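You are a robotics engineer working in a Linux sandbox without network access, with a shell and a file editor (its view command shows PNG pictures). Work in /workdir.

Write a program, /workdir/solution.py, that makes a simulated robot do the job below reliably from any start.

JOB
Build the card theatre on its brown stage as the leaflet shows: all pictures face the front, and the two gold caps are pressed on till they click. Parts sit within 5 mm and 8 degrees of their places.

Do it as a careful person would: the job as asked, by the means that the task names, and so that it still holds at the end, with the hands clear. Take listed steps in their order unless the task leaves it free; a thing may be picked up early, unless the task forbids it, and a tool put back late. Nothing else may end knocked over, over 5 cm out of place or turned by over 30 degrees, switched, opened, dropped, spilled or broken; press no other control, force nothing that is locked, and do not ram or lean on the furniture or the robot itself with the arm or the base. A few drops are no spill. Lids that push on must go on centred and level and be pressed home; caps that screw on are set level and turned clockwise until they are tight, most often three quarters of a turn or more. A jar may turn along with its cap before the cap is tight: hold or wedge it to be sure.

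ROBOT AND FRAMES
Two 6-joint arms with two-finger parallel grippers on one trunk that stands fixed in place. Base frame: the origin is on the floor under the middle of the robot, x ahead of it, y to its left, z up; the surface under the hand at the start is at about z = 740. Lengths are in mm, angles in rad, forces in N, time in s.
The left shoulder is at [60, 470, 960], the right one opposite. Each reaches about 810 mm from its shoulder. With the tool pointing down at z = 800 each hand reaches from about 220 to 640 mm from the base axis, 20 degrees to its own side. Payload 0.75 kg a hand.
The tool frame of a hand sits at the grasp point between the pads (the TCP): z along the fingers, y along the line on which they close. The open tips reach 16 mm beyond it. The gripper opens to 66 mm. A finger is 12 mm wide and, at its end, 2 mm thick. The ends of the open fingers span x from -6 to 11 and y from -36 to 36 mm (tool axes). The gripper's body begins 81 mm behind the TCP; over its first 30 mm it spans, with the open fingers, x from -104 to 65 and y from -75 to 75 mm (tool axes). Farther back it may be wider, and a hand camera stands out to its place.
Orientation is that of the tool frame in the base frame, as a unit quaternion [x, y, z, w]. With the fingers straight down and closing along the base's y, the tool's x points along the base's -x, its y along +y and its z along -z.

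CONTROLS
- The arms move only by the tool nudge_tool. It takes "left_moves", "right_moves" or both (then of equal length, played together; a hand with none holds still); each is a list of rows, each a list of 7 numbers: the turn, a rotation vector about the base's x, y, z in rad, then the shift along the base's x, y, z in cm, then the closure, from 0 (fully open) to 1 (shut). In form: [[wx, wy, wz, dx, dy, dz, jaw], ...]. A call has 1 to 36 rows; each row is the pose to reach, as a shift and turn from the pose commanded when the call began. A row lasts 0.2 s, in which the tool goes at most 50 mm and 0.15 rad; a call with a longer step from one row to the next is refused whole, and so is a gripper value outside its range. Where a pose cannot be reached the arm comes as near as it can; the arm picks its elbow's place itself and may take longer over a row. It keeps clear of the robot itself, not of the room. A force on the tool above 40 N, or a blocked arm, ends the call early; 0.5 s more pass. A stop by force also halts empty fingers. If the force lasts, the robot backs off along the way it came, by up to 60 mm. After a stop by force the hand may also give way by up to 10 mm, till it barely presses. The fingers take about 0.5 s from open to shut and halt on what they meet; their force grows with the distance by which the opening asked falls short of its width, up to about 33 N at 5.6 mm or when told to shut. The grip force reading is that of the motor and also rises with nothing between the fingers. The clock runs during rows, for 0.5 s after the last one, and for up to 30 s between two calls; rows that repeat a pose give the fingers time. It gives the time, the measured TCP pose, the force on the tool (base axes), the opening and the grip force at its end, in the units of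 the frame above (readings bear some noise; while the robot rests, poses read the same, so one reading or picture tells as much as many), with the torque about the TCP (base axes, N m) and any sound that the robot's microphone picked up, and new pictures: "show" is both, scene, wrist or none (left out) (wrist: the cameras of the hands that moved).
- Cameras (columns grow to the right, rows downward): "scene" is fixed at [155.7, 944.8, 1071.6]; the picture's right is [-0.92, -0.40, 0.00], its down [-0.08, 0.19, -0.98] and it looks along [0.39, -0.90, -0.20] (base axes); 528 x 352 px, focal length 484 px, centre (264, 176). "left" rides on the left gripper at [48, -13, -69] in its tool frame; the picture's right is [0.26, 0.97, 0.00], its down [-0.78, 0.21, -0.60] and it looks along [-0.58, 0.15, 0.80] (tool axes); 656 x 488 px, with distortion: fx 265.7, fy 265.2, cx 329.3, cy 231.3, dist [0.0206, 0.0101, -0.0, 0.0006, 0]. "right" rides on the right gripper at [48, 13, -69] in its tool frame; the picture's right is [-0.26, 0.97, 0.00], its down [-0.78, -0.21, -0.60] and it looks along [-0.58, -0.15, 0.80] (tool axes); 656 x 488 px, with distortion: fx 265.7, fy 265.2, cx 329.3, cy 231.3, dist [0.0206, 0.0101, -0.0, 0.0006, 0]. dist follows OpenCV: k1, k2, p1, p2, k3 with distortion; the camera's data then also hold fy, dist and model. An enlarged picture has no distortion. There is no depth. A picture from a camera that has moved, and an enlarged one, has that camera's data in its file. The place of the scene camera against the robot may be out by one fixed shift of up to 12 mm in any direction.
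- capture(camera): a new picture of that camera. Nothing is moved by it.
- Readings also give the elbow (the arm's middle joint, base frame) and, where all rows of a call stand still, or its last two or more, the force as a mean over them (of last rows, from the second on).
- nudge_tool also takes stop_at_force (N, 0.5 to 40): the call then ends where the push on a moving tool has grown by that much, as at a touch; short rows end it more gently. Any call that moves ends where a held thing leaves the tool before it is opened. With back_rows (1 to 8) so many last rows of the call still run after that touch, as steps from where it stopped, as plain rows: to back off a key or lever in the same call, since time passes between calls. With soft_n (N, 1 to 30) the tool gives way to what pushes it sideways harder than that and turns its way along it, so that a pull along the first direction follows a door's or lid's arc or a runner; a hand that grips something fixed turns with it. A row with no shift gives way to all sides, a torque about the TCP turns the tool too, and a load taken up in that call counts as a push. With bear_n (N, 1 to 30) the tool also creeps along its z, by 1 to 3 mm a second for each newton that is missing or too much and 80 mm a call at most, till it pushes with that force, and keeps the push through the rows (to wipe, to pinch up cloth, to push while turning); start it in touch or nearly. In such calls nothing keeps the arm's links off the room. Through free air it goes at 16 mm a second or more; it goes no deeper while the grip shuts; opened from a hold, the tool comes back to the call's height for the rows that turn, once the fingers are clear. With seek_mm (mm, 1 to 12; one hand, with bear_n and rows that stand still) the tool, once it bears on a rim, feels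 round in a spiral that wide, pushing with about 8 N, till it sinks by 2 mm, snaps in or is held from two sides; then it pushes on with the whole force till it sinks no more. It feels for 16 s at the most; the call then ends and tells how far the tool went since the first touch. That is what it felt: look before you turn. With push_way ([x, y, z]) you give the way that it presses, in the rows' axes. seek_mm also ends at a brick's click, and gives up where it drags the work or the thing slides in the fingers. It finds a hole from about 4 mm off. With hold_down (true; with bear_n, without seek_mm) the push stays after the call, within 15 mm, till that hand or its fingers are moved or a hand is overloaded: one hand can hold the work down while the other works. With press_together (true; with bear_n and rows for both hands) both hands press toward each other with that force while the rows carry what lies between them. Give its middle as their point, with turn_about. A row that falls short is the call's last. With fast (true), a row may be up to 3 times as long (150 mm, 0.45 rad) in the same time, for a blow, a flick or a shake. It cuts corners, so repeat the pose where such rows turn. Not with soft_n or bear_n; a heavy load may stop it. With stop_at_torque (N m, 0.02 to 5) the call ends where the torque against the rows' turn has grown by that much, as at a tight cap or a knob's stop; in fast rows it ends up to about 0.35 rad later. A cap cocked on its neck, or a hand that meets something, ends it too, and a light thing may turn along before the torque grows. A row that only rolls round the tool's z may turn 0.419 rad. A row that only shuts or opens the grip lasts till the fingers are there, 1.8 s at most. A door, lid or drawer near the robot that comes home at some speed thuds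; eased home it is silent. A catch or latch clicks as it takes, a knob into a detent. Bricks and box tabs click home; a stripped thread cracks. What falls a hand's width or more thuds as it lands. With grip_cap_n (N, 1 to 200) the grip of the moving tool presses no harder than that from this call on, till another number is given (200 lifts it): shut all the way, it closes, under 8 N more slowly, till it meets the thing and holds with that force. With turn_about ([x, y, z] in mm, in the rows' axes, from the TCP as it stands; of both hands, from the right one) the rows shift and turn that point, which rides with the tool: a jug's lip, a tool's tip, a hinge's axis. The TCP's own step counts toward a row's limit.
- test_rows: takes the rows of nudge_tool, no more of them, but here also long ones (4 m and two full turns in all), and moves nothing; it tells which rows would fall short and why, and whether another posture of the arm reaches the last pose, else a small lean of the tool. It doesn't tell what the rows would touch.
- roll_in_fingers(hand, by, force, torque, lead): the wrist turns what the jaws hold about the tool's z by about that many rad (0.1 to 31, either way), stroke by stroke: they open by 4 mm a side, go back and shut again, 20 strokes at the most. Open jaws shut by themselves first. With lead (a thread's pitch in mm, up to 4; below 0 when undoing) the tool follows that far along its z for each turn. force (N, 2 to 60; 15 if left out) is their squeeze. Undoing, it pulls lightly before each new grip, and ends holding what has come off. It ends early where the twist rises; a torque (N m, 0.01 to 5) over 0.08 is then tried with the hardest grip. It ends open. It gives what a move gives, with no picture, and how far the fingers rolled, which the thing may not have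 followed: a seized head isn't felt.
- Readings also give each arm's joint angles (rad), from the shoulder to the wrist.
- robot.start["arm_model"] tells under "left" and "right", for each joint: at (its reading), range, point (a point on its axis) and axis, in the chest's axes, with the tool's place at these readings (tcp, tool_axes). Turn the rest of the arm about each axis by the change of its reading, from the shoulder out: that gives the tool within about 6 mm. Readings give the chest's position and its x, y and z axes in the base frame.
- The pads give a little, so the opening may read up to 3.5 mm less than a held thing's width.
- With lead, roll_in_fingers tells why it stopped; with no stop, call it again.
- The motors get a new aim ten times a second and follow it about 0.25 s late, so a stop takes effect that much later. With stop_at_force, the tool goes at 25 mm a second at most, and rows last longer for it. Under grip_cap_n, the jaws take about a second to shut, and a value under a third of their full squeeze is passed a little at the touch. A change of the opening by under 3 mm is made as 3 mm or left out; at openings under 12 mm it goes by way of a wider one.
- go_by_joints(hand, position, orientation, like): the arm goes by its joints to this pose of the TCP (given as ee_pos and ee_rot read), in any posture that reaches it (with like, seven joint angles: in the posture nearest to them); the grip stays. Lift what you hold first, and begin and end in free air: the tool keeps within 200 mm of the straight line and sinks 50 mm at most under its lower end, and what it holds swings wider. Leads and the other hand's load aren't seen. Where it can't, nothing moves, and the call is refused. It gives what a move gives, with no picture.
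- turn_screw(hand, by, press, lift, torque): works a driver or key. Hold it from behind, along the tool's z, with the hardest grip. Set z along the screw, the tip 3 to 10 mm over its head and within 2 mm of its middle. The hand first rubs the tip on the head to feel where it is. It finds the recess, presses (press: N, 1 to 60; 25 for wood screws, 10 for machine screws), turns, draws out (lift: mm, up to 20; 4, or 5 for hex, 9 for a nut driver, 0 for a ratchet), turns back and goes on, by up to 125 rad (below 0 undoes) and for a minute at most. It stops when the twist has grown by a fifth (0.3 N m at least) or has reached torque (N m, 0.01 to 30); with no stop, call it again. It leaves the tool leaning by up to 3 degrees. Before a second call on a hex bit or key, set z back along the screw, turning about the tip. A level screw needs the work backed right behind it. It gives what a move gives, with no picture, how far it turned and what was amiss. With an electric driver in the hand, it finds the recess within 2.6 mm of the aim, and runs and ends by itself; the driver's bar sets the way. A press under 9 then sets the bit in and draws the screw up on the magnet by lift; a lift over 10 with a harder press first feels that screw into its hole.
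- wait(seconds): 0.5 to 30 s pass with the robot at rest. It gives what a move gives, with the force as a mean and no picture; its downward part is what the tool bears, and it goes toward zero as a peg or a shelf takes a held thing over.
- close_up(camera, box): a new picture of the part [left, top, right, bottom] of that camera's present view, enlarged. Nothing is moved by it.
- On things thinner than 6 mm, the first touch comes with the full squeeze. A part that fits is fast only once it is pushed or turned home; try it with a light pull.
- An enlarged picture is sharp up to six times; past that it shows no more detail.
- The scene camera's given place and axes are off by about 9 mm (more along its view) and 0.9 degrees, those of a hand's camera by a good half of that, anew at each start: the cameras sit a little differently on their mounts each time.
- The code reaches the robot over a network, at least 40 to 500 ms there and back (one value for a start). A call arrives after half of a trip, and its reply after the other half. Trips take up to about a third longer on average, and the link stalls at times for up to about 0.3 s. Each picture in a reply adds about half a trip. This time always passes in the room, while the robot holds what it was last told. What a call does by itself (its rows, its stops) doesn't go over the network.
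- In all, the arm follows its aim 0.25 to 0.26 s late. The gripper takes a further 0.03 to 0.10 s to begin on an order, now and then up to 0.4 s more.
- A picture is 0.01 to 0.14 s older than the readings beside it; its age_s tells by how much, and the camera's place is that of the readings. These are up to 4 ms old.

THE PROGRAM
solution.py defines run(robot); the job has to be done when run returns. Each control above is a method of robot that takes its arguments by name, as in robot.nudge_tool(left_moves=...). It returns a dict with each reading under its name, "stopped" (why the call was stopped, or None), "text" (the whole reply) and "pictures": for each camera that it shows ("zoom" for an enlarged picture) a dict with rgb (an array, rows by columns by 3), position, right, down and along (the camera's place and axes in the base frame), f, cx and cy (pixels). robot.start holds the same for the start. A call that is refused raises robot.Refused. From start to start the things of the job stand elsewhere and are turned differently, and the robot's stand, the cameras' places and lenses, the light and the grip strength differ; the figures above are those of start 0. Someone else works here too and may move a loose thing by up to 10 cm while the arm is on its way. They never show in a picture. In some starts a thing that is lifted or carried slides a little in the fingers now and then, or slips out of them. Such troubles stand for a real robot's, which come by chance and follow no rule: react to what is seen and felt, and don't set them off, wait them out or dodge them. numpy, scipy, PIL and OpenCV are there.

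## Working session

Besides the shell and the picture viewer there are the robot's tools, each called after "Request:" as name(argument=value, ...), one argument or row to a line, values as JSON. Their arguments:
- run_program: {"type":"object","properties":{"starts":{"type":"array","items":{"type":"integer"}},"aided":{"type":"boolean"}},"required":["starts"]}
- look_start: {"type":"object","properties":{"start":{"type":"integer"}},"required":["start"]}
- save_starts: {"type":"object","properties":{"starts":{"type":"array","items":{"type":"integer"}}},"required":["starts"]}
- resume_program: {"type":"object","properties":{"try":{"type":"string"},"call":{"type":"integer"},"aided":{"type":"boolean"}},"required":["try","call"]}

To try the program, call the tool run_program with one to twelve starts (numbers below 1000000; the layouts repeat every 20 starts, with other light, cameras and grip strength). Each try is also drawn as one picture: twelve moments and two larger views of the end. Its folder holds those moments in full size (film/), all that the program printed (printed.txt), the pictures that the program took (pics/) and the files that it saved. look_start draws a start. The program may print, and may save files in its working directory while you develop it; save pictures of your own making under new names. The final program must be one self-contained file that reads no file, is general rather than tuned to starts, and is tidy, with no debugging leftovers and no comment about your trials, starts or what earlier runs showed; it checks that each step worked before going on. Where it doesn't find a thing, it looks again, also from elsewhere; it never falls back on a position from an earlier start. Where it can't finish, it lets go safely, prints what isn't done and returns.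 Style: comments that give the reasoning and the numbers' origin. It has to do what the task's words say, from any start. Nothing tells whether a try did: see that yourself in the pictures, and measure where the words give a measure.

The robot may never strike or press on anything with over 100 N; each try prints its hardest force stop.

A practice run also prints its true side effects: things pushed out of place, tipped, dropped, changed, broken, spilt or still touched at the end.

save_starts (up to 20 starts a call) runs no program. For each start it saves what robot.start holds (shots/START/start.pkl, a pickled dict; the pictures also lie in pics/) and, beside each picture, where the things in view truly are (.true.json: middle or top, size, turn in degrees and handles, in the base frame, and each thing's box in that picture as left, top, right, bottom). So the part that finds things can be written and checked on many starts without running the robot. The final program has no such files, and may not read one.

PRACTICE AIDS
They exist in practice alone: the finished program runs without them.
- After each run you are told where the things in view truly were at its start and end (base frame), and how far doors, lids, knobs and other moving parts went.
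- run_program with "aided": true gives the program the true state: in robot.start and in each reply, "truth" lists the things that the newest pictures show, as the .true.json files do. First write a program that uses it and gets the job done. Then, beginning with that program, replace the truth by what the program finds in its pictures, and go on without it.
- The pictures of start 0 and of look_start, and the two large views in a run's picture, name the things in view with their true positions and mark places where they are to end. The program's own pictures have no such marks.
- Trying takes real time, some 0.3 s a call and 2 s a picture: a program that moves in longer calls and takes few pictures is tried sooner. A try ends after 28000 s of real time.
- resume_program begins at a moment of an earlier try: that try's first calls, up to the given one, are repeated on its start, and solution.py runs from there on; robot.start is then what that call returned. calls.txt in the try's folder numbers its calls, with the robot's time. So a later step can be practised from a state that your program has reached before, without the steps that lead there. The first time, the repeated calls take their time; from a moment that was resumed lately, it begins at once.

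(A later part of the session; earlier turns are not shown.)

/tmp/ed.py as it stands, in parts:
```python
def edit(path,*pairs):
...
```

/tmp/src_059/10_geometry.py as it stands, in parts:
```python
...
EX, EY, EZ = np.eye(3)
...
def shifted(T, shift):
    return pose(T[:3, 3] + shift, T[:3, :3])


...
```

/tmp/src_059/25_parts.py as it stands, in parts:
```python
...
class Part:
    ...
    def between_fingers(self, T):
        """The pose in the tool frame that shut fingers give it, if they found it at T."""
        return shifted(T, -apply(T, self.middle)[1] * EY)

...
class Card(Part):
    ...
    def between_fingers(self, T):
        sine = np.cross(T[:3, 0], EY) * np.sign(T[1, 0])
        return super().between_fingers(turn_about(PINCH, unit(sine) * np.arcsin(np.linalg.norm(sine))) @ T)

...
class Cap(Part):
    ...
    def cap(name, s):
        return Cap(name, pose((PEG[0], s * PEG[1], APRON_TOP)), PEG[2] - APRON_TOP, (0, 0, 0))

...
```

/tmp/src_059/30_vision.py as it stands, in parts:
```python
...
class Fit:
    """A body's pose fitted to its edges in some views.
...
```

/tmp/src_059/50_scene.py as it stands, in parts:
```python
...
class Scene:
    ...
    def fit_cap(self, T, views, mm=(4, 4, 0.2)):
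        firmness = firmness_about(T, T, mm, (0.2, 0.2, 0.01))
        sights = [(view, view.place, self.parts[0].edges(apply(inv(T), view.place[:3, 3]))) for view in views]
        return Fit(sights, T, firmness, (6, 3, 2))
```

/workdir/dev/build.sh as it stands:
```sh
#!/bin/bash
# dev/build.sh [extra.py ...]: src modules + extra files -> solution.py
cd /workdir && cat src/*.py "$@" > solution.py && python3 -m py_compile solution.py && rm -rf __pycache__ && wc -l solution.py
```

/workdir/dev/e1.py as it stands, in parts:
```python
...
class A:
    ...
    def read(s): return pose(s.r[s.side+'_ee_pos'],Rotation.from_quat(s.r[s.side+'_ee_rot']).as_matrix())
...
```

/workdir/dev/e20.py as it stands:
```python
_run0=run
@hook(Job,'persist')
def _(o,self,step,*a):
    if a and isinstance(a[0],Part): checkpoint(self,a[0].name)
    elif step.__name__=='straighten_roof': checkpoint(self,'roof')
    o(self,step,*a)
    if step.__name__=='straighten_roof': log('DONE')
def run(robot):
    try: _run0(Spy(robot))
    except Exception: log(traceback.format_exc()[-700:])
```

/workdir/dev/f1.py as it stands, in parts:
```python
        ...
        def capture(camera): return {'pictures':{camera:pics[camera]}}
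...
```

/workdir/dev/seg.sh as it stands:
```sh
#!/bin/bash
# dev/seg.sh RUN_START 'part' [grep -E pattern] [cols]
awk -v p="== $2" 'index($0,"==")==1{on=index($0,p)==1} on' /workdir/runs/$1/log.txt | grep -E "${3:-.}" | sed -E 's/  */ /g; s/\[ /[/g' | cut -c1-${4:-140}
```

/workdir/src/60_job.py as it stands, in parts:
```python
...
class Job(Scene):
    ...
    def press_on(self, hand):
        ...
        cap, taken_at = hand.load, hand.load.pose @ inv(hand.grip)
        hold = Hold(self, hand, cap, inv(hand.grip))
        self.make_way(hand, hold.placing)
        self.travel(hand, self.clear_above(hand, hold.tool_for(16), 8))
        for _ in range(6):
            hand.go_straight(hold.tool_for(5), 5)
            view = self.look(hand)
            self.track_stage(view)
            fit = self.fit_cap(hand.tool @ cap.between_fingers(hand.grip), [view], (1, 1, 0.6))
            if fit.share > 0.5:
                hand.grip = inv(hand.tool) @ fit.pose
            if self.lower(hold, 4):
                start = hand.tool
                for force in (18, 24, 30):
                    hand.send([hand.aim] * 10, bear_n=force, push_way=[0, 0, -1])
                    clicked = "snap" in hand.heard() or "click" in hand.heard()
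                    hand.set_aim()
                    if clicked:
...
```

```bash
cd /workdir && python3 - <<'EOF'
exec(open('/workdir/dev/ed.py').read())
edit('src/60_job.py',
("""            fit = self.fit_cap(hand.tool @ cap.between_fingers(hand.grip), [view], (1, 1, 0.6))
""","""            guesses = [hand.tool @ shifted(cap.between_fingers(hand.grip), x * EX) for x in (0, -2, 2)]
            fit = max((self.fit_cap(T, [view], (1, 1, 0.6)) for T in guesses), key=Fit.worth)
"""))
EOF
dev/build.sh dev/dbg.py dev/trace.py dev/e20.py
```

```text
2290 solution.py
```

Request:
run_program(
  starts=[103,104,112,122,95,91,80,76],
)

```text
start 103: the program ran to its end; ended at 987 s after 750 calls; force stops 0; side effects: none; picture: runs/064_start103/film.png
truly, at the start (base frame, mm): blue waves card middle [490.0, 352.0, 775.0], turned -90.0 degrees; teal waves card middle [490.0, -177.0, 779.0], turned -90.0 degrees; duck figure middle [490.0, 240.0, 790.0], turned -90.0 degrees; frog figure middle [490.0, -257.0, 787.0], turned -90.0 degrees; reeds card middle [545.0, 247.0, 800.0], turned -90.0 degrees; reeds card middle [545.0, -177.0, 800.0], turned -90.0 degrees; blossom tree middle [543.0, 347.0, 808.0], turned -90.0 degrees; autumn tree middle [544.0, -277.0, 808.0], turned -90.0 degrees; backdrop middle [708.0, 307.0, 827.0], turned -90.0 degrees; curtain arch middle [713.0, -237.0, 827.0], turned -90.0 degrees; roof rail middle [600.0, 307.0, 773.0], turned -90.0 degrees; roof rail middle [600.0, -237.0, 773.0], turned -90.0 degrees; purple bunting card middle [655.0, 307.0, 779.0], turned -90.0 degrees; cream bunting card middle [655.0, -237.0, 779.0], turned -90.0 degrees; footlight cap middle [475.0, 119.0, 765.0], turned -90.0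 degrees; footlight cap middle [475.0, -49.0, 765.0], turned -90.0 degrees
truly, at the end (base frame, mm): blue waves card middle [589.0, 36.0, 776.0], turned -90.0 degrees; teal waves card middle [652.0, 35.0, 780.0], turned -90.0 degrees; duck figure middle [609.0, 56.0, 791.0], turned -90.0 degrees; frog figure middle [610.0, 6.0, 788.0], turned -90.0 degrees; boat figure middle [671.0, 28.0, 798.0], turned -90.0 degrees; reeds card middle [631.0, 93.0, 801.0], turned -90.0 degrees; reeds card middle [632.0, -22.0, 801.0], turned -90.0 degrees; blossom tree middle [671.0, 86.0, 809.0], turned -90.0 degrees; autumn tree middle [671.0, -23.0, 809.0], turned -90.0 degrees; backdrop middle [697.0, 35.0, 828.0], turned -90.0 degrees; curtain arch middle [720.0, -309.0, 776.0], turned -121.0 degrees; roof rail middle [600.0, 307.0, 773.0], turned -90.0 degrees; roof rail middle [600.0, -237.0, 773.0], turned -90.0 degrees; purple bunting card middle [655.0, 307.0, 779.0], turned -90.0 degrees; cream bunting card middle [655.0, -237.0, 779.0], turned -90.0 degrees; footlight cap middle [541.0, 71.0, 776.0], turned -90.0 degrees
Trying again: the right arm was stopped
Trying again: the arch isn't to be seen
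Trying again: the arch isn't to be seen
Trying again: the arch isn't to be seen
Stopped, because the arch isn't to be seen. Not done: arch, right rail, left rail, purple bunting, cream bunting.

start 104: the program ran to its end; ended at 1263 s after 794 calls; force stops 0; side effects: none; picture: runs/064_start104/film.png
truly, at the start (base frame, mm): blue waves card middle [490.0, 352.0, 775.0], turned -90.0 degrees; teal waves card middle [490.0, -177.0, 779.0], turned -90.0 degrees; duck figure middle [490.0, 239.0, 790.0], turned -90.0 degrees; frog figure middle [490.0, -257.0, 787.0], turned -90.0 degrees; boat figure middle [490.0, -317.0, 797.0], turned -90.0 degrees; reeds card middle [545.0, 247.0, 800.0], turned -90.0 degrees; reeds card middle [545.0, -177.0, 800.0], turned -90.0 degrees; blossom tree middle [543.0, 347.0, 808.0], turned -90.0 degrees; autumn tree middle [543.0, -277.0, 808.0], turned -90.0 degrees; backdrop middle [708.0, 307.0, 827.0], turned -90.0 degrees; curtain arch middle [713.0, -237.0, 827.0], turned -90.0 degrees; roof rail middle [600.0, 307.0, 773.0], turned -90.0 degrees; roof rail middle [600.0, -237.0, 773.0], turned -90.0 degrees; purple bunting card middle [655.0, 307.0, 779.0], turned -90.0 degrees; cream bunting card middle [655.0, -237.0, 779.0], turned -90.0 degrees; footlight cap middle [476.0, 68.0, 765.0], turned 57.0 degrees
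truly, at the end (base frame, mm): blue waves card middle [589.0, 35.0, 776.0], turned -90.0 degrees; teal waves card middle [652.0, 36.0, 780.0], turned -90.0 degrees; duck figure middle [610.0, 54.0, 791.0], turned -90.0 degrees; frog figure middle [610.0, 4.0, 788.0], turned -90.0 degrees; boat figure middle [673.0, 27.0, 798.0], turned -90.0 degrees; reeds card middle [631.0, 92.0, 801.0], turned -90.0 degrees; reeds card middle [633.0, -24.0, 801.0], turned -90.0 degrees; blossom tree middle [671.0, 86.0, 809.0], turned -90.0 degrees; autumn tree middle [671.0, -23.0, 809.0], turned -90.0 degrees; backdrop middle [694.0, 35.0, 828.0], turned -90.0 degrees; curtain arch middle [568.0, 34.0, 828.0], turned -90.0 degrees; roof rail middle [630.0, 112.0, 892.0], turned 0.0 degrees; roof rail middle [631.0, -44.0, 891.0], turned -180.0 degrees; purple bunting card middle [651.0, 34.0, 892.0], turned -90.0 degrees; cream bunting card middle [610.0, 35.0, 892.0], turned -90.0 degrees; footlight cap middle [541.0, 70.0, 776.0], turned 57.0 degrees
Trying again: the cream bunting has shifted in the fingers
The theatre is built.

start 112: the program ran to its end; ended at 388 s after 355 calls; force stops 0; side effects: none; picture: runs/064_start112/film.png
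truly, at the start (base frame, mm): blue waves card middle [490.0, 352.0, 775.0], turned -90.0 degrees; teal waves card middle [490.0, -177.0, 779.0], turned -90.0 degrees; duck figure middle [490.0, 239.0, 790.0], turned -90.0 degrees; frog figure middle [490.0, -257.0, 787.0], turned -90.0 degrees; boat figure middle [490.0, -317.0, 797.0], turned -90.0 degrees; reeds card middle [545.0, 247.0, 800.0], turned -90.0 degrees; reeds card middle [545.0, -177.0, 800.0], turned -90.0 degrees; blossom tree middle [543.0, 347.0, 808.0], turned -90.0 degrees; autumn tree middle [543.0, -277.0, 808.0], turned -90.0 degrees; backdrop middle [708.0, 307.0, 827.0], turned -90.0 degrees; curtain arch middle [713.0, -237.0, 827.0], turned -90.0 degrees; roof rail middle [600.0, 307.0, 773.0], turned -90.0 degrees; roof rail middle [600.0, -237.0, 773.0], turned -90.0 degrees; purple bunting card middle [655.0, 307.0, 779.0], turned -90.0 degrees; cream bunting card middle [655.0, -237.0, 779.0], turned -90.0 degrees; footlight cap middle [460.0, 75.0, 765.0], turned -153.0 degrees
truly, at the end (base frame, mm): blue waves card middle [588.0, 45.0, 783.0], turned -90.0 degrees; teal waves card middle [490.0, -177.0, 779.0], turned -90.0 degrees; duck figure middle [490.0, 239.0, 790.0], turned -90.0 degrees; frog figure middle [490.0, -257.0, 787.0], turned -90.0 degrees; boat figure middle [490.0, -317.0, 797.0], turned -90.0 degrees; reeds card middle [545.0, 247.0, 800.0], turned -90.0 degrees; reeds card middle [545.0, -177.0, 800.0], turned -90.0 degrees; blossom tree middle [543.0, 347.0, 808.0], turned -90.0 degrees; autumn tree middle [543.0, -277.0, 808.0], turned -90.0 degrees; backdrop middle [708.0, 307.0, 827.0], turned -90.0 degrees; curtain arch middle [713.0, -237.0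, 827.0], turned -90.0 degrees; roof rail middle [600.0, 307.0, 773.0], turned -90.0 degrees; roof rail middle [600.0, -237.0, 773.0], turned -90.0 degrees; purple bunting card middle [655.0, 307.0, 779.0], turned -90.0 degrees; cream bunting card middle [655.0, -237.0, 779.0], turned -90.0 degrees; footlight cap middle [540.0, 71.0, 776.0], turned -157.0 degrees
Trying again: the blue waves isn't to be seen in the fingers
Trying again: the blue waves isn't to be seen
Trying again: the blue waves isn't to be seen
Trying again: the blue waves isn't to be seen
Stopped, because the blue waves isn't to be seen. Not done: blue waves, teal waves, boat, frog, duck, left reeds, right reeds, autumn tree, blossom tree, backdrop, arch, right rail, left rail, purple bunting, cream bunting.

start 122: the program ran to its end; ended at 1232 s after 772 calls; force stops 0; side effects: none; picture: runs/064_start122/film.png
truly, at the start (base frame, mm): blue waves card middle [490.0, 252.0, 775.0], turned -90.0 degrees; teal waves card middle [490.0, -277.0, 779.0], turned -90.0 degrees; duck figure middle [490.0, 139.0, 790.0], turned -90.0 degrees; boat figure middle [490.0, -417.0, 797.0], turned -90.0 degrees; reeds card middle [545.0, 147.0, 800.0], turned -90.0 degrees; reeds card middle [545.0, -277.0, 800.0], turned -90.0 degrees; blossom tree middle [543.0, 247.0, 808.0], turned -90.0 degrees; autumn tree middle [543.0, -377.0, 808.0], turned -90.0 degrees; backdrop middle [708.0, 207.0, 827.0], turned -90.0 degrees; curtain arch middle [713.0, -337.0, 827.0], turned -90.0 degrees; roof rail middle [600.0, 207.0, 773.0], turned -90.0 degrees; roof rail middle [600.0, -337.0, 773.0], turned -90.0 degrees; purple bunting card middle [655.0, 207.0, 779.0], turned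 -90.0 degrees; cream bunting card middle [655.0, -337.0, 779.0], turned -90.0 degrees
truly, at the end (base frame, mm): blue waves card middle [589.0, -64.0, 776.0], turned -90.0 degrees; teal waves card middle [652.0, -64.0, 780.0], turned -90.0 degrees; duck figure middle [610.0, -44.0, 791.0], turned -90.0 degrees; frog figure middle [609.0, -95.0, 788.0], turned -90.0 degrees; boat figure middle [673.0, -72.0, 798.0], turned -90.0 degrees; reeds card middle [633.0, -7.0, 801.0], turned -90.0 degrees; reeds card middle [630.0, -123.0, 801.0], turned -90.0 degrees; blossom tree middle [673.0, -14.0, 809.0], turned -90.0 degrees; autumn tree middle [673.0, -123.0, 809.0], turned -90.0 degrees; backdrop middle [694.0, -64.0, 828.0], turned -90.0 degrees; curtain arch middle [568.0, -64.0, 828.0], turned -90.0 degrees; roof rail middle [632.0, 14.0, 891.0], turned 0.0 degrees; roof rail middle [630.0, -142.0, 891.0], turned -180.0 degrees; purple bunting card middle [652.0, -63.0, 892.0], turned -91.0 degrees; cream bunting card middle [610.0, -64.0, 892.0], turned -91.0 degrees; footlight cap middle [541.0, -29.0, 776.0], turned 90.0 degrees
The theatre is built.

start 95: the program ran to its end; ended at 1053 s after 761 calls; force stops 0; side effects: none; picture: runs/064_start95/film.png
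truly, at the start (base frame, mm): blue waves card middle [440.0, 352.0, 775.0], turned -90.0 degrees; teal waves card middle [440.0, -177.0, 779.0], turned -90.0 degrees; duck figure middle [440.0, 240.0, 790.0], turned -90.0 degrees; frog figure middle [440.0, -257.0, 787.0], turned -90.0 degrees; boat figure middle [440.0, -317.0, 797.0], turned -90.0 degrees; reeds card middle [495.0, 247.0, 800.0], turned -90.0 degrees; reeds card middle [495.0, -177.0, 800.0], turned -90.0 degrees; blossom tree middle [493.0, 347.0, 808.0], turned -90.0 degrees; autumn tree middle [494.0, -277.0, 808.0], turned -90.0 degrees; backdrop middle [658.0, 307.0, 827.0], turned -90.0 degrees; curtain arch middle [663.0, -237.0, 827.0], turned -90.0 degrees; roof rail middle [550.0, 307.0, 773.0], turned -90.0 degrees; roof rail middle [550.0, -237.0, 773.0], turned -90.0 degrees; purple bunting card middle [605.0, 307.0, 779.0], turned -90.0 degrees; cream bunting card middle [605.0, -237.0, 779.0], turned -90.0 degrees; footlight cap middle [425.0, 119.0, 765.0], turned -90.0 degrees
truly, at the end (base frame, mm): blue waves card middle [539.0, 35.0, 776.0], turned -90.0 degrees; teal waves card middle [602.0, 35.0, 780.0], turned -90.0 degrees; duck figure middle [560.0, 55.0, 791.0], turned -90.0 degrees; frog figure middle [560.0, 6.0, 788.0], turned -90.0 degrees; boat figure middle [624.0, 27.0, 798.0], turned -90.0 degrees; reeds card middle [581.0, 93.0, 801.0], turned -90.0 degrees; reeds card middle [582.0, -22.0, 801.0], turned -90.0 degrees; blossom tree middle [623.0, 86.0, 809.0], turned -90.0 degrees; autumn tree middle [622.0, -23.0, 809.0], turned -90.0 degrees; backdrop middle [643.0, 35.0, 828.0], turned -90.0 degrees; curtain arch middle [518.0, 36.0, 828.0], turned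 -90.0 degrees; roof rail middle [580.0, 114.0, 891.0], turned 0.0 degrees; roof rail middle [580.0, -42.0, 891.0], turned 179.0 degrees; purple bunting card middle [601.0, 35.0, 892.0], turned -90.0 degrees; cream bunting card middle [559.0, 37.0, 892.0], turned -90.0 degrees; footlight cap middle [491.0, 71.0, 776.0], turned -90.0 degrees
The theatre is built.

start 91: the program ran to its end; ended at 1145 s after 787 calls; force stops 0; side effects: none; picture: runs/064_start91/film.png
truly, at the start (base frame, mm): blue waves card middle [440.0, 252.0, 775.0], turned -90.0 degrees; teal waves card middle [440.0, -277.0, 779.0], turned -90.0 degrees; duck figure middle [440.0, 139.0, 790.0], turned -90.0 degrees; frog figure middle [440.0, -357.0, 787.0], turned -90.0 degrees; boat figure middle [440.0, -417.0, 797.0], turned -90.0 degrees; reeds card middle [495.0, 147.0, 800.0], turned -90.0 degrees; reeds card middle [495.0, -277.0, 800.0], turned -90.0 degrees; blossom tree middle [493.0, 247.0, 808.0], turned -90.0 degrees; autumn tree middle [493.0, -377.0, 808.0], turned -90.0 degrees; backdrop middle [658.0, 207.0, 827.0], turned -90.0 degrees; curtain arch middle [663.0, -337.0, 827.0], turned -90.0 degrees; roof rail middle [550.0, 207.0, 773.0], turned -90.0 degrees; roof rail middle [550.0, -337.0, 773.0], turned -90.0 degrees; purple bunting card middle [605.0, 207.0, 779.0], turned -90.0 degrees; cream bunting card middle [605.0, -337.0, 779.0], turned -90.0 degrees; footlight cap middle [417.0, -22.0, 765.0], turned 55.0 degrees
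truly, at the end (base frame, mm): blue waves card middle [539.0, -65.0, 776.0], turned -90.0 degrees; teal waves card middle [602.0, -64.0, 780.0], turned -90.0 degrees; duck figure middle [560.0, -45.0, 791.0], turned -90.0 degrees; frog figure middle [560.0, -94.0, 788.0], turned -90.0 degrees; boat figure middle [623.0, -72.0, 798.0], turned -90.0 degrees; reeds card middle [581.0, -6.0, 801.0], turned -90.0 degrees; reeds card middle [579.0, -122.0, 801.0], turned -90.0 degrees; blossom tree middle [623.0, -14.0, 809.0], turned -90.0 degrees; autumn tree middle [621.0, -123.0, 809.0], turned -90.0 degrees; backdrop middle [643.0, -65.0, 828.0], turned -90.0 degrees; curtain arch middle [518.0, -65.0, 828.0], turned -90.0 degrees; roof rail middle [581.0, 13.0, 891.0], turned 0.0 degrees; roof rail middle [581.0, -143.0, 891.0], turned 180.0 degrees; purple bunting card middle [601.0, -64.0, 892.0], turned -90.0 degrees; cream bunting card middle [559.0, -64.0, 892.0], turned -90.0 degrees; footlight cap middle [491.0, -29.0, 776.0], turned 62.0 degrees
Trying again: the left cap doesn't click
The theatre is built.

start 80: the program ran to its end; ended at 1347 s after 847 calls; force stops 0; side effects: none; picture: runs/064_start80/film.png
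truly, at the start (base frame, mm): blue waves card middle [440.0, 402.0, 775.0], turned -90.0 degrees; teal waves card middle [440.0, -127.0, 779.0], turned -90.0 degrees; duck figure middle [440.0, 289.0, 790.0], turned -90.0 degrees; frog figure middle [440.0, -207.0, 787.0], turned -90.0 degrees; boat figure middle [440.0, -267.0, 797.0], turned -90.0 degrees; reeds card middle [495.0, 297.0, 800.0], turned -90.0 degrees; reeds card middle [495.0, -127.0, 800.0], turned -90.0 degrees; blossom tree middle [493.0, 397.0, 808.0], turned -90.0 degrees; autumn tree middle [493.0, -227.0, 808.0], turned -90.0 degrees; backdrop middle [658.0, 357.0, 827.0], turned -90.0 degrees; curtain arch middle [663.0, -187.0, 827.0], turned -90.0 degrees; roof rail middle [550.0, 357.0, 773.0], turned -90.0 degrees; roof rail middle [550.0, -187.0, 773.0], turned -90.0 degrees; purple bunting card middle [605.0, 357.0, 779.0], turned -90.0 degrees; cream bunting card middle [605.0, -187.0, 779.0], turned -90.0 degrees; footlight cap middle [407.0, 178.0, 765.0], turned -80.0 degrees
truly, at the end (base frame, mm): blue waves card middle [539.0, 84.0, 776.0], turned -90.0 degrees; teal waves card middle [602.0, 84.0, 780.0], turned -90.0 degrees; duck figure middle [559.0, 103.0, 791.0], turned -89.0 degrees; frog figure middle [560.0, 55.0, 788.0], turned -90.0 degrees; boat figure middle [623.0, 77.0, 798.0], turned -90.0 degrees; reeds card middle [582.0, 142.0, 801.0], turned -90.0 degrees; reeds card middle [579.0, 26.0, 801.0], turned -90.0 degrees; blossom tree middle [622.0, 135.0, 809.0], turned -90.0 degrees; autumn tree middle [625.0, 26.0, 809.0], turned -90.0 degrees; backdrop middle [644.0, 85.0, 828.0], turned -90.0 degrees; curtain arch middle [518.0, 83.0, 828.0],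 turned -90.0 degrees; roof rail middle [581.0, 162.0, 891.0], turned 0.0 degrees; roof rail middle [582.0, 6.0, 891.0], turned -179.0 degrees; purple bunting card middle [603.0, 84.0, 892.0], turned -90.0 degrees; cream bunting card middle [561.0, 83.0, 892.0], turned -90.0 degrees; footlight cap middle [490.0, 119.0, 776.0], turned -75.0 degrees
Trying again: the right cap doesn't click
Trying again: the cream bunting has shifted in the fingers
The theatre is built.

start 76: the program ran to its end; ended at 1060 s after 771 calls; force stops 0; side effects: none; picture: runs/064_start76/film.png
truly, at the start (base frame, mm): blue waves card middle [440.0, 302.0, 775.0], turned -90.0 degrees; teal waves card middle [440.0, -227.0, 779.0], turned -90.0 degrees; duck figure middle [440.0, 189.0, 790.0], turned -90.0 degrees; frog figure middle [440.0, -307.0, 787.0], turned -90.0 degrees; boat figure middle [440.0, -367.0, 797.0], turned -90.0 degrees; reeds card middle [495.0, 197.0, 800.0], turned -90.0 degrees; reeds card middle [495.0, -227.0, 800.0], turned -90.0 degrees; autumn tree middle [493.0, -327.0, 808.0], turned -90.0 degrees; backdrop middle [658.0, 257.0, 827.0], turned -90.0 degrees; curtain arch middle [663.0, -287.0, 827.0], turned -90.0 degrees; roof rail middle [550.0, 257.0, 773.0], turned -90.0 degrees; roof rail middle [550.0, -287.0, 773.0], turned -90.0 degrees; purple bunting card middle [605.0, 257.0, 779.0], turned -90.0 degrees; cream bunting card middle [605.0, -287.0, 779.0], turned -90.0 degrees; footlight cap middle [425.0, 69.0, 765.0], turned -90.0 degrees; footlight cap middle [425.0, -99.0, 765.0], turned -90.0 degrees
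truly, at the end (base frame, mm): blue waves card middle [539.0, -16.0, 776.0], turned -90.0 degrees; teal waves card middle [601.0, -16.0, 780.0], turned -90.0 degrees; duck figure middle [560.0, 3.0, 791.0], turned -90.0 degrees; frog figure middle [560.0, -46.0, 788.0], turned -90.0 degrees; boat figure middle [623.0, -23.0, 798.0], turned -90.0 degrees; reeds card middle [581.0, 43.0, 801.0], turned -90.0 degrees; reeds card middle [581.0, -74.0, 801.0], turned -90.0 degrees; blossom tree middle [622.0, 35.0, 809.0], turned -90.0 degrees; autumn tree middle [621.0, -73.0, 809.0], turned -90.0 degrees; backdrop middle [644.0, -15.0, 828.0], turned -90.0 degrees; curtain arch middle [518.0, -16.0, 828.0], turned -90.0 degrees; roof rail middle [581.0, 62.0, 891.0], turned 0.0 degrees; roof rail middle [581.0, -94.0, 891.0], turned -180.0 degrees; purple bunting card middle [602.0, -16.0, 892.0], turned -90.0 degrees; cream bunting card middle [560.0, -17.0, 892.0], turned -90.0 degrees; footlight cap middle [491.0, 19.0, 776.0], turned -90.0 degrees
Trying again: the cream bunting has shifted in the fingers
The theatre is built.
```

```bash
cd /workdir; dev/seg.sh 064_start103 arch '==|stand|jaw . 0|SETB|\^|!!|held|far' 170 | head -16; dev/seg.sh 064_start112 blue . 150 | head -40
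```

```text
== arch r t40 (-54,123) a22 L2 c526 t745 real912
 stand arch #99 601 0.98 [-0.1 1.1 0.4 0.2 0.4 0. ]
 jaw r 0 [-0.6 0.3 2. -0.1 -0. 0.2] c536 t759 gap 7.3 F [5.9, -1.1, 0.9]
 ^ [0.1 -50.8 134.8] g6.9 s575 [-7 0 -5]
 ^ [0.7 -50.7 135.4] g7.1 s575 [16 1 -1]
 ^ [7. -58.3 146. ] g1.7 s576 [2 0 -4]
 !! c540 764.9 stopped in row 7 (right hand): the held thing left the tool; the commanded pose is now the measured one []
SETBACK the right arm was stopped c540 move < go_straight < rise < take < fetch < build < persist < run < run < <module> < _run_c
SETBACK the arch isn't to be seen c590 find < build < persist < run < run < <module> < _run_code < _run_module_as_main
SETBACK the arch isn't to be seen c640 find < build < persist < run < run < <module> < _run_code < _run_module_as_main
SETBACK the arch isn't to be seen c690 find < build < persist < run < run < <module> < _run_code < _run_module_as_main
SETBACK the arch isn't to be seen c740 find < build < persist < run < run < <module> < _run_code < _run_module_as_main
== blue waves l t40 (2,22) a0 L8 c113 t128 real178
 loc l OK f266 n1 454 0.75 [-0.1 -0.3 0.1 0. 0.3 0. ] 
 stand blue waves #37 154 0.92 [-0. 0.6 0.1 -0.5 -1.5 -0.2]
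 jaw l 15.0 [0.4 -0.1 -1.1 0.1 -0.2 -0.1] c118 t140 gap 14.6 F [1.4, -0.6, 4.1]
 steer l True 0 [-0.6 -0.5 -1.5 0. 0.3 0.1] s438 c119 t144 gap 14.6 F [-8.6, -0.7, 0.8]
 steer l True 0 [0.4 -0.7 0.1 -0.1 0.1 -0.1] s444 c120 t145 gap 14.6 F [-7.8, -0.8, 3.0]
 jaw l 0 [0.2 -0. -0.2 -0. 0. -0. ] c121 t146 gap 1.6 F [-8.9, -0.1, 3.4]
 ^ [-0.6 1.6 35.9] g1.6 s441 [3 -1 -5]
 jaw r 66.0 [0.3 0.4 0.4 0. -0.1 0. ] c126 t162 gap 66.0 F [-4.2, -6.6, 3.3]
 loc r OK f266 n1 610 0.79 [1.4 -0.7 -0.6 0.2 -0.2 -0. ] 
 stage [(413, 0.75), (201, 0.37)] [0.13, -2.45, 1.74]
 loc r OK f834 n1 313 0.81 [-0.7 0. 0.4 -0.1 0. -0.2] 
 held #38 232 0.93 chg [4.4 -0.4 7.1 0.8 1.7 -0.4] off [-1.2 1. 13.9 -1.3 1. 10.6] rot [2. -6.5 -0.2] c130 t165 gap 1.2 F [-7.4, 4.6, 1.4]
 steer l True 1 [0. -0.8 16.3 0.2 -0.8 16.9] [0.3 -0.6 0.5 -0.4 0.2 0.1] s588 c132 t167 gap 1.2 F [17.7, -9.2, -3.2]
 loc r OK f838 n1 347 0.93 [-0.1 0. -0.1 -0. 0. 0. ] 
 loc l OK f266 n1 620 0.94 [-0.1 -2. 0.9 0.1 -0.2 -0. ] 
 held #39 237 0.93 chg [1.8 -0. -0.8 0.1 -0.3 -0.1] off [-1.6 1.1 1.5 -1.8 1.1 1. ] rot [0.3 -5.8 -0.2] c136 t170 gap 1.2 F [0.6, 0.4, 2.2]
 steer l True 1 [-2.1 0.5 1.5 -2.1 0.5 1.7] [-0.1 -0.1 -1.4 -0.1 0.1 -0. ] s589 c137 t172 gap 1.2 F [17.8, -10.0, -3.5]
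 > lower [-2.5 0.3 -3.6] g1.6 [-11 7 4] 
 loc r OK f838 n1 398 0.94 [0. 0. -0.1 -0. -0. 0. ] 
 loc l OK f266 n1 598 0.92 [0.1 0.2 -0.2 0. 0. 0.1] 
 held #40 127 0.92 chg [-1.6 0.3 0.6 -0.4 10.5 0.4] off [-1.6 4.3 5.8 0.5 5.9 -11.3] rot [10.3 -6.6 0.7] c141 t175 gap 1.2 F [-9.2, 5.9, 4.7]
 > go_str [-5.3 3.8 4.3] g1.6 [5 -4 -9] 
 loc r OK f822 n13 235 0.67 [0.9 -0.3 0.6 -0.1 0.1 0.1] #41
 loc l OK f266 n1 598 0.82 [1.1 0.1 -0.1 -0.1 -0.1 0.2] 
 held #42 45 0.24 chg [-5.5 -0. -5.2 -0.5 -0.8 0.3] off [-4.6 0.8 29. -2.9 2.2 12.9] rot [9.7 -7.1 0.4] c145 t178 gap 0.0 F [0.1, -0.8, -3.8]
SETBACK the blue waves isn't to be seen in the fingers c145 measure < review < slide_in < build < persist < run < run < <module> < _run_code < _run_mo
 !! c147 181.0 stopped (left hand): the held thing left the tool; the commanded pose is now the measured one ['stopped (left hand): the held thing lef
 jaw l 15.0 [-0.3 -0.2 0.1 -0. 0. -0. ] c148 t182 gap 14.9 F [-2.7, 1.8, -0.2]
 jaw r 66.0 [0.6 -0.1 0.6 0. -0.2 -0. ] c152 t185 gap 66.0 F [-2.0, -2.4, 0.5]
 loc l OK f266 n1 571 0.85 [-0.2 -0.2 0.1 -0.1 -0.1 0.1] 
 loc r OK f266 n1 705 0.87 [-0.4 -0.8 -0.3 0. 0.1 -0.2] 
 loc l OK f266 n13 266 0.70 [-0. -0.1 0.6 -0. 0.1 0.1] 
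 loc r OK f266 n13 260 0.67 [-0.5 -0.7 0.6 -0.2 0.2 0.1] #43
 loc l OK f266 n1 512 0.82 [0.1 -0.6 -0.5 0.1 -0.1 0. ] 
 loc r OK f266 n1 682 0.87 [-0.7 -0.5 0.3 -0.1 -0.1 -0.1] 
 loc l OK f266 n1 432 0.75 [0.5 0.1 0.1 -0.1 0. 0.2] 
 loc r OK f266 n1 767 0.82 [1.6 0.3 1. -0.4 -0. -0. ] 
 loc l OK f266 n1 384 0.88 [0.1 0. -0.5 0. -0.1 0. ] 
 loc r OK f266 n1 364 0.86 [0.6 -0.9 -0.4 0.1 -0. 0. ] 
```

```bash
cd /workdir && cp solution.py /tmp/sol_064.py && cat > solution.py <<'EOF'
import numpy as np, cv2
def run(robot):
    n=[0]
    def show(r,tag):
        c=robot.capture(camera='right'); n[0]+=1
        cv2.imwrite(f'v{n[0]:02d}.jpg',c['pictures']['right']['rgb'][:,:,::-1])
        t=[t for t in c.get('truth') or [] if 'arch' in t.get('name','')]
        print(tag,r['t'],r['right_ee_pos'],r['right_finger_gap'],r['right_grip_force'],r['stopped'],t and (t[0]['centre'],t[0]['yaw'],t[0]['tilt']))
    show(robot.wait(seconds=0.5),'w')
    for k in range(9):
        r=robot.nudge_tool(right_moves=[[0,0,0,-0.1,0,0.7,1]]); show(r,'u')
        if r['stopped']: break
EOF
```

```text
(no output)
```

Request:
resume_program(
  try="064_start103",
  call=539,
  aided=true,
)

```text
start 103: the program ran to its end; ended at 772 s after 20 calls; force stops 0; side effects: th arch is still touched; picture: runs/065_start103/film.png
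truly, at the start (base frame, mm): blue waves card middle [490.0, 352.0, 775.0], turned -90.0 degrees; teal waves card middle [490.0, -177.0, 779.0], turned -90.0 degrees; duck figure middle [490.0, 240.0, 790.0], turned -90.0 degrees; frog figure middle [490.0, -257.0, 787.0], turned -90.0 degrees; reeds card middle [545.0, 247.0, 800.0], turned -90.0 degrees; reeds card middle [545.0, -177.0, 800.0], turned -90.0 degrees; blossom tree middle [543.0, 347.0, 808.0], turned -90.0 degrees; autumn tree middle [544.0, -277.0, 808.0], turned -90.0 degrees; backdrop middle [708.0, 307.0, 827.0], turned -90.0 degrees; curtain arch middle [713.0, -237.0, 827.0], turned -90.0 degrees; roof rail middle [600.0, 307.0, 773.0], turned -90.0 degrees; roof rail middle [600.0, -237.0, 773.0], turned -90.0 degrees; purple bunting card middle [655.0, 307.0, 779.0], turned -90.0 degrees; cream bunting card middle [655.0, -237.0, 779.0], turned -90.0 degrees; footlight cap middle [475.0, 119.0, 765.0], turned -90.0 degrees; footlight cap middle [475.0, -49.0, 765.0], turned -90.0 degrees
truly, at the end (base frame, mm): blue waves card middle [589.0, 36.0, 776.0], turned -90.0 degrees; teal waves card middle [652.0, 35.0, 780.0], turned -90.0 degrees; duck figure middle [609.0, 56.0, 791.0], turned -90.0 degrees; frog figure middle [610.0, 6.0, 788.0], turned -90.0 degrees; boat figure middle [671.0, 28.0, 798.0], turned -90.0 degrees; reeds card middle [631.0, 93.0, 801.0], turned -90.0 degrees; reeds card middle [632.0, -22.0, 801.0], turned -90.0 degrees; blossom tree middle [671.0, 86.0, 809.0], turned -90.0 degrees; autumn tree middle [671.0, -23.0, 809.0], turned -90.0 degrees; backdrop middle [697.0, 35.0, 828.0], turned -90.0 degrees; curtain arch middle [740.0, -291.0, 891.0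], turned -115.0 degrees; roof rail middle [600.0, 307.0, 773.0], turned -90.0 degrees; roof rail middle [600.0, -237.0, 773.0], turned -90.0 degrees; purple bunting card middle [655.0, 307.0, 779.0], turned -90.0 degrees; cream bunting card middle [655.0, -237.0, 779.0], turned -90.0 degrees; footlight cap middle [541.0, 71.0, 776.0], turned -90.0 degrees
w 763.6 [711.4, -304.1, 922.5] 1.5 28.7 None ([749.0, -249.0, 856.0], -105.0, 18)
u 764.5 [710.9, -303.5, 927.4] 1.5 29.1 None ([749.0, -248.0, 862.0], -105.0, 17)
u 765.4 [710.8, -303.6, 934.3] 2.5 0.6 None ([744.0, -279.0, 843.0], -111.0, 28)
u 766.3 [709.8, -303.9, 942.5] 1.3 28.8 None ([745.0, -290.0, 848.0], -115.0, 32)
u 767.2 [708.1, -304.2, 949.3] 1.3 28.8 None ([743.0, -291.0, 855.0], -115.0, 32)
u 768.1 [708.2, -303.9, 955.0] 1.3 29.1 None ([743.0, -291.0, 861.0], -115.0, 32)
u 769.0 [707.5, -303.9, 962.3] 1.3 29.3 None ([742.0, -291.0, 868.0], -115.0, 32)
u 769.9 [707.3, -303.8, 971.1] 1.3 28.9 None ([742.0, -291.0, 876.0], -115.0, 32)
u 770.8 [705.4, -304.3, 976.9] 1.3 28.5 None ([740.0, -291.0, 882.0], -115.0, 32)
u 771.7 [705.5, -304.0, 985.5] 1.3 29.3 None ([740.0, -291.0, 891.0], -115.0, 32)
```

```bash
cd /workdir && dev/build.sh && cp -r src /tmp/src_064 && cat src/30_vision.py | sed -n '/^def evidence/,/^def [a-z_]*(/p;/^class Fit/,/^def /p' | head -110; cat dev/fake.py | cut -c1-200
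```

```text
2131 solution.py
class Fit:
    """A body's pose fitted to its edges in some views.

    sights: (view, the camera's pose, edges); guess and firmness: the pose expected and the inverse of its
    covariance; reaches: how far to search in each round, in px of a picture that isn't enlarged.
    """

    def __init__(self, sights, guess, firmness, reaches, start=None):
        self.pose = guess if start is None else start
        for reach in reaches:
            searches = [(Search(view, edges, inv(camera) @ self.pose, reach * max(1, view.f[0] / 400)), camera)
                        for view, camera, edges in sights]
            searches = [(s, camera) for s, camera in searches if s.count]
            for spread in np.geomspace(reach / 2, max(reach / 8, 0.35), 5):
                self.firmness, pull = firmness.copy(), firmness @ step_between(self.pose, guess)
                for s, camera in searches:
                    px = spread * max(1, s.view.f[0] / 500)
                    gap, weight = s.misfit(inv(camera) @ self.pose, px)
                    # Neighbouring points share their errors, so four of them count as one.
                    J, weight = s.slopes(camera, self.pose), weight / (4 * px ** 2)
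                    self.firmness += J.T @ (J * weight[:, None])
                    pull += J.T @ (weight * gap)
                self.pose = moved(self.pose, np.linalg.solve(self.firmness, pull))
        self.searches, self.expected, self.found = searches, 0, 0
        for s, camera in searches:
            px = max(1, s.view.f[0] / 500)
            gap, weight = s.misfit(inv(camera) @ self.pose, px)
            s.hit = (np.abs(gap) < 0.9 * px) & (weight > 0.1)
            self.expected += s.count
            self.found += int(s.hit.sum())
        self.share = self.found / max(self.expected, 1)

    def worth(self):
        return self.found * self.share ** 2


def colour_features(rgb):
def evidence(view, edges, poses, blur):
    """For each of many poses of a body: how much of its edges the picture shows within about `blur` mm."""
    edges = edges.pick(slice(None, None, len(edges.point) // 120 + 1))
    reach = np.median(np.linalg.norm(poses[:, :3, 3] - view.place[:3, 3], axis=1))
    image = cv2.GaussianBlur(view.rgb, (0, 0), max(0.4 * blur * view.f[0] / reach, 0.5))
    scores = []
    for to_camera in np.array_split(inv(view.place) @ poses, len(poses) // 3000 + 1):
        at = [view.project((edges.point + s * edges.inward) @ to_camera[:, :3, :3].transpose(0, 2, 1)
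                           + to_camera[:, None, :3, 3]) for s in (blur, -blur)]
        inner, outer = (view.sample(a, image) for a in at)
        seen = view.shows(at[0])
        hue = np.exp(-(np.linalg.norm(unit(inner + 25) - unit(edges.inner + 25), axis=2) / 0.16) ** 2)
        way = (unit(outer - inner) * unit(np.nan_to_num(edges.outer - edges.inner))).sum(2)
        way = np.where(np.isnan(edges.outer[:, 0]), 1, np.clip(2 * way - 0.5, 0, 1))
        score = hue * way * np.tanh(np.linalg.norm(outer - inner, axis=2) / 45) ** 2
        scores.append((score * seen).sum(1) / np.maximum(seen.sum(1), 0.7 * len(edges.point)))
    return np.concatenate(scores)
exec(open('/workdir/dev/lib.py').read())
RACKPOS={'blue waves':(-110,317),'duck':(-110,206),'left reeds':(-55,212),'blossom tree':(-55,312),'left rail':(0,272),'purple bunting':(55,272),'backdrop':(110,272),
'teal waves':(-110,-212),'frog':(-110,-292),'boat':(-110,-352),'right reeds':(-55,-212),'autumn tree':(-55,-312),'right rail':(0,-272),'cream bunting':(55,-272),'arch':(110,-272)}
class R0:
    start=pickle.load(open('/workdir/shots/0/start.pkl','rb'))
def fake(xy,cls=None):
    sc=(cls or Scene)(R0); sc.calibration.kit=pose((*xy,756)); sc.surveyed=True
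    for p in sc.parts: p.pose=pose((*RACKPOS[p.name],4)) if p.name in RACKPOS else pose((-130,np.sign(p.goal[1,3])*60,0))
    return sc
def desc(h): return f"{h.hand.side[0]} t{np.degrees(np.arccos(-h.grip[2,2])):.0f} ({h.pinch[1]:.0f},{h.pinch[2]:.0f}) a{h.askew/DEG:.0f} L{h.lean/DEG:.0f}"
_fake=fake
def fake(xy,cls=None):
    sc=_fake(xy,cls)
    for h in sc.hands: h.q=inverse(h.shoulder,pose((350,380*h.sign,1080),rot_z(-h.sign*45*DEG)@FINGERS_DOWN))
    return sc
```

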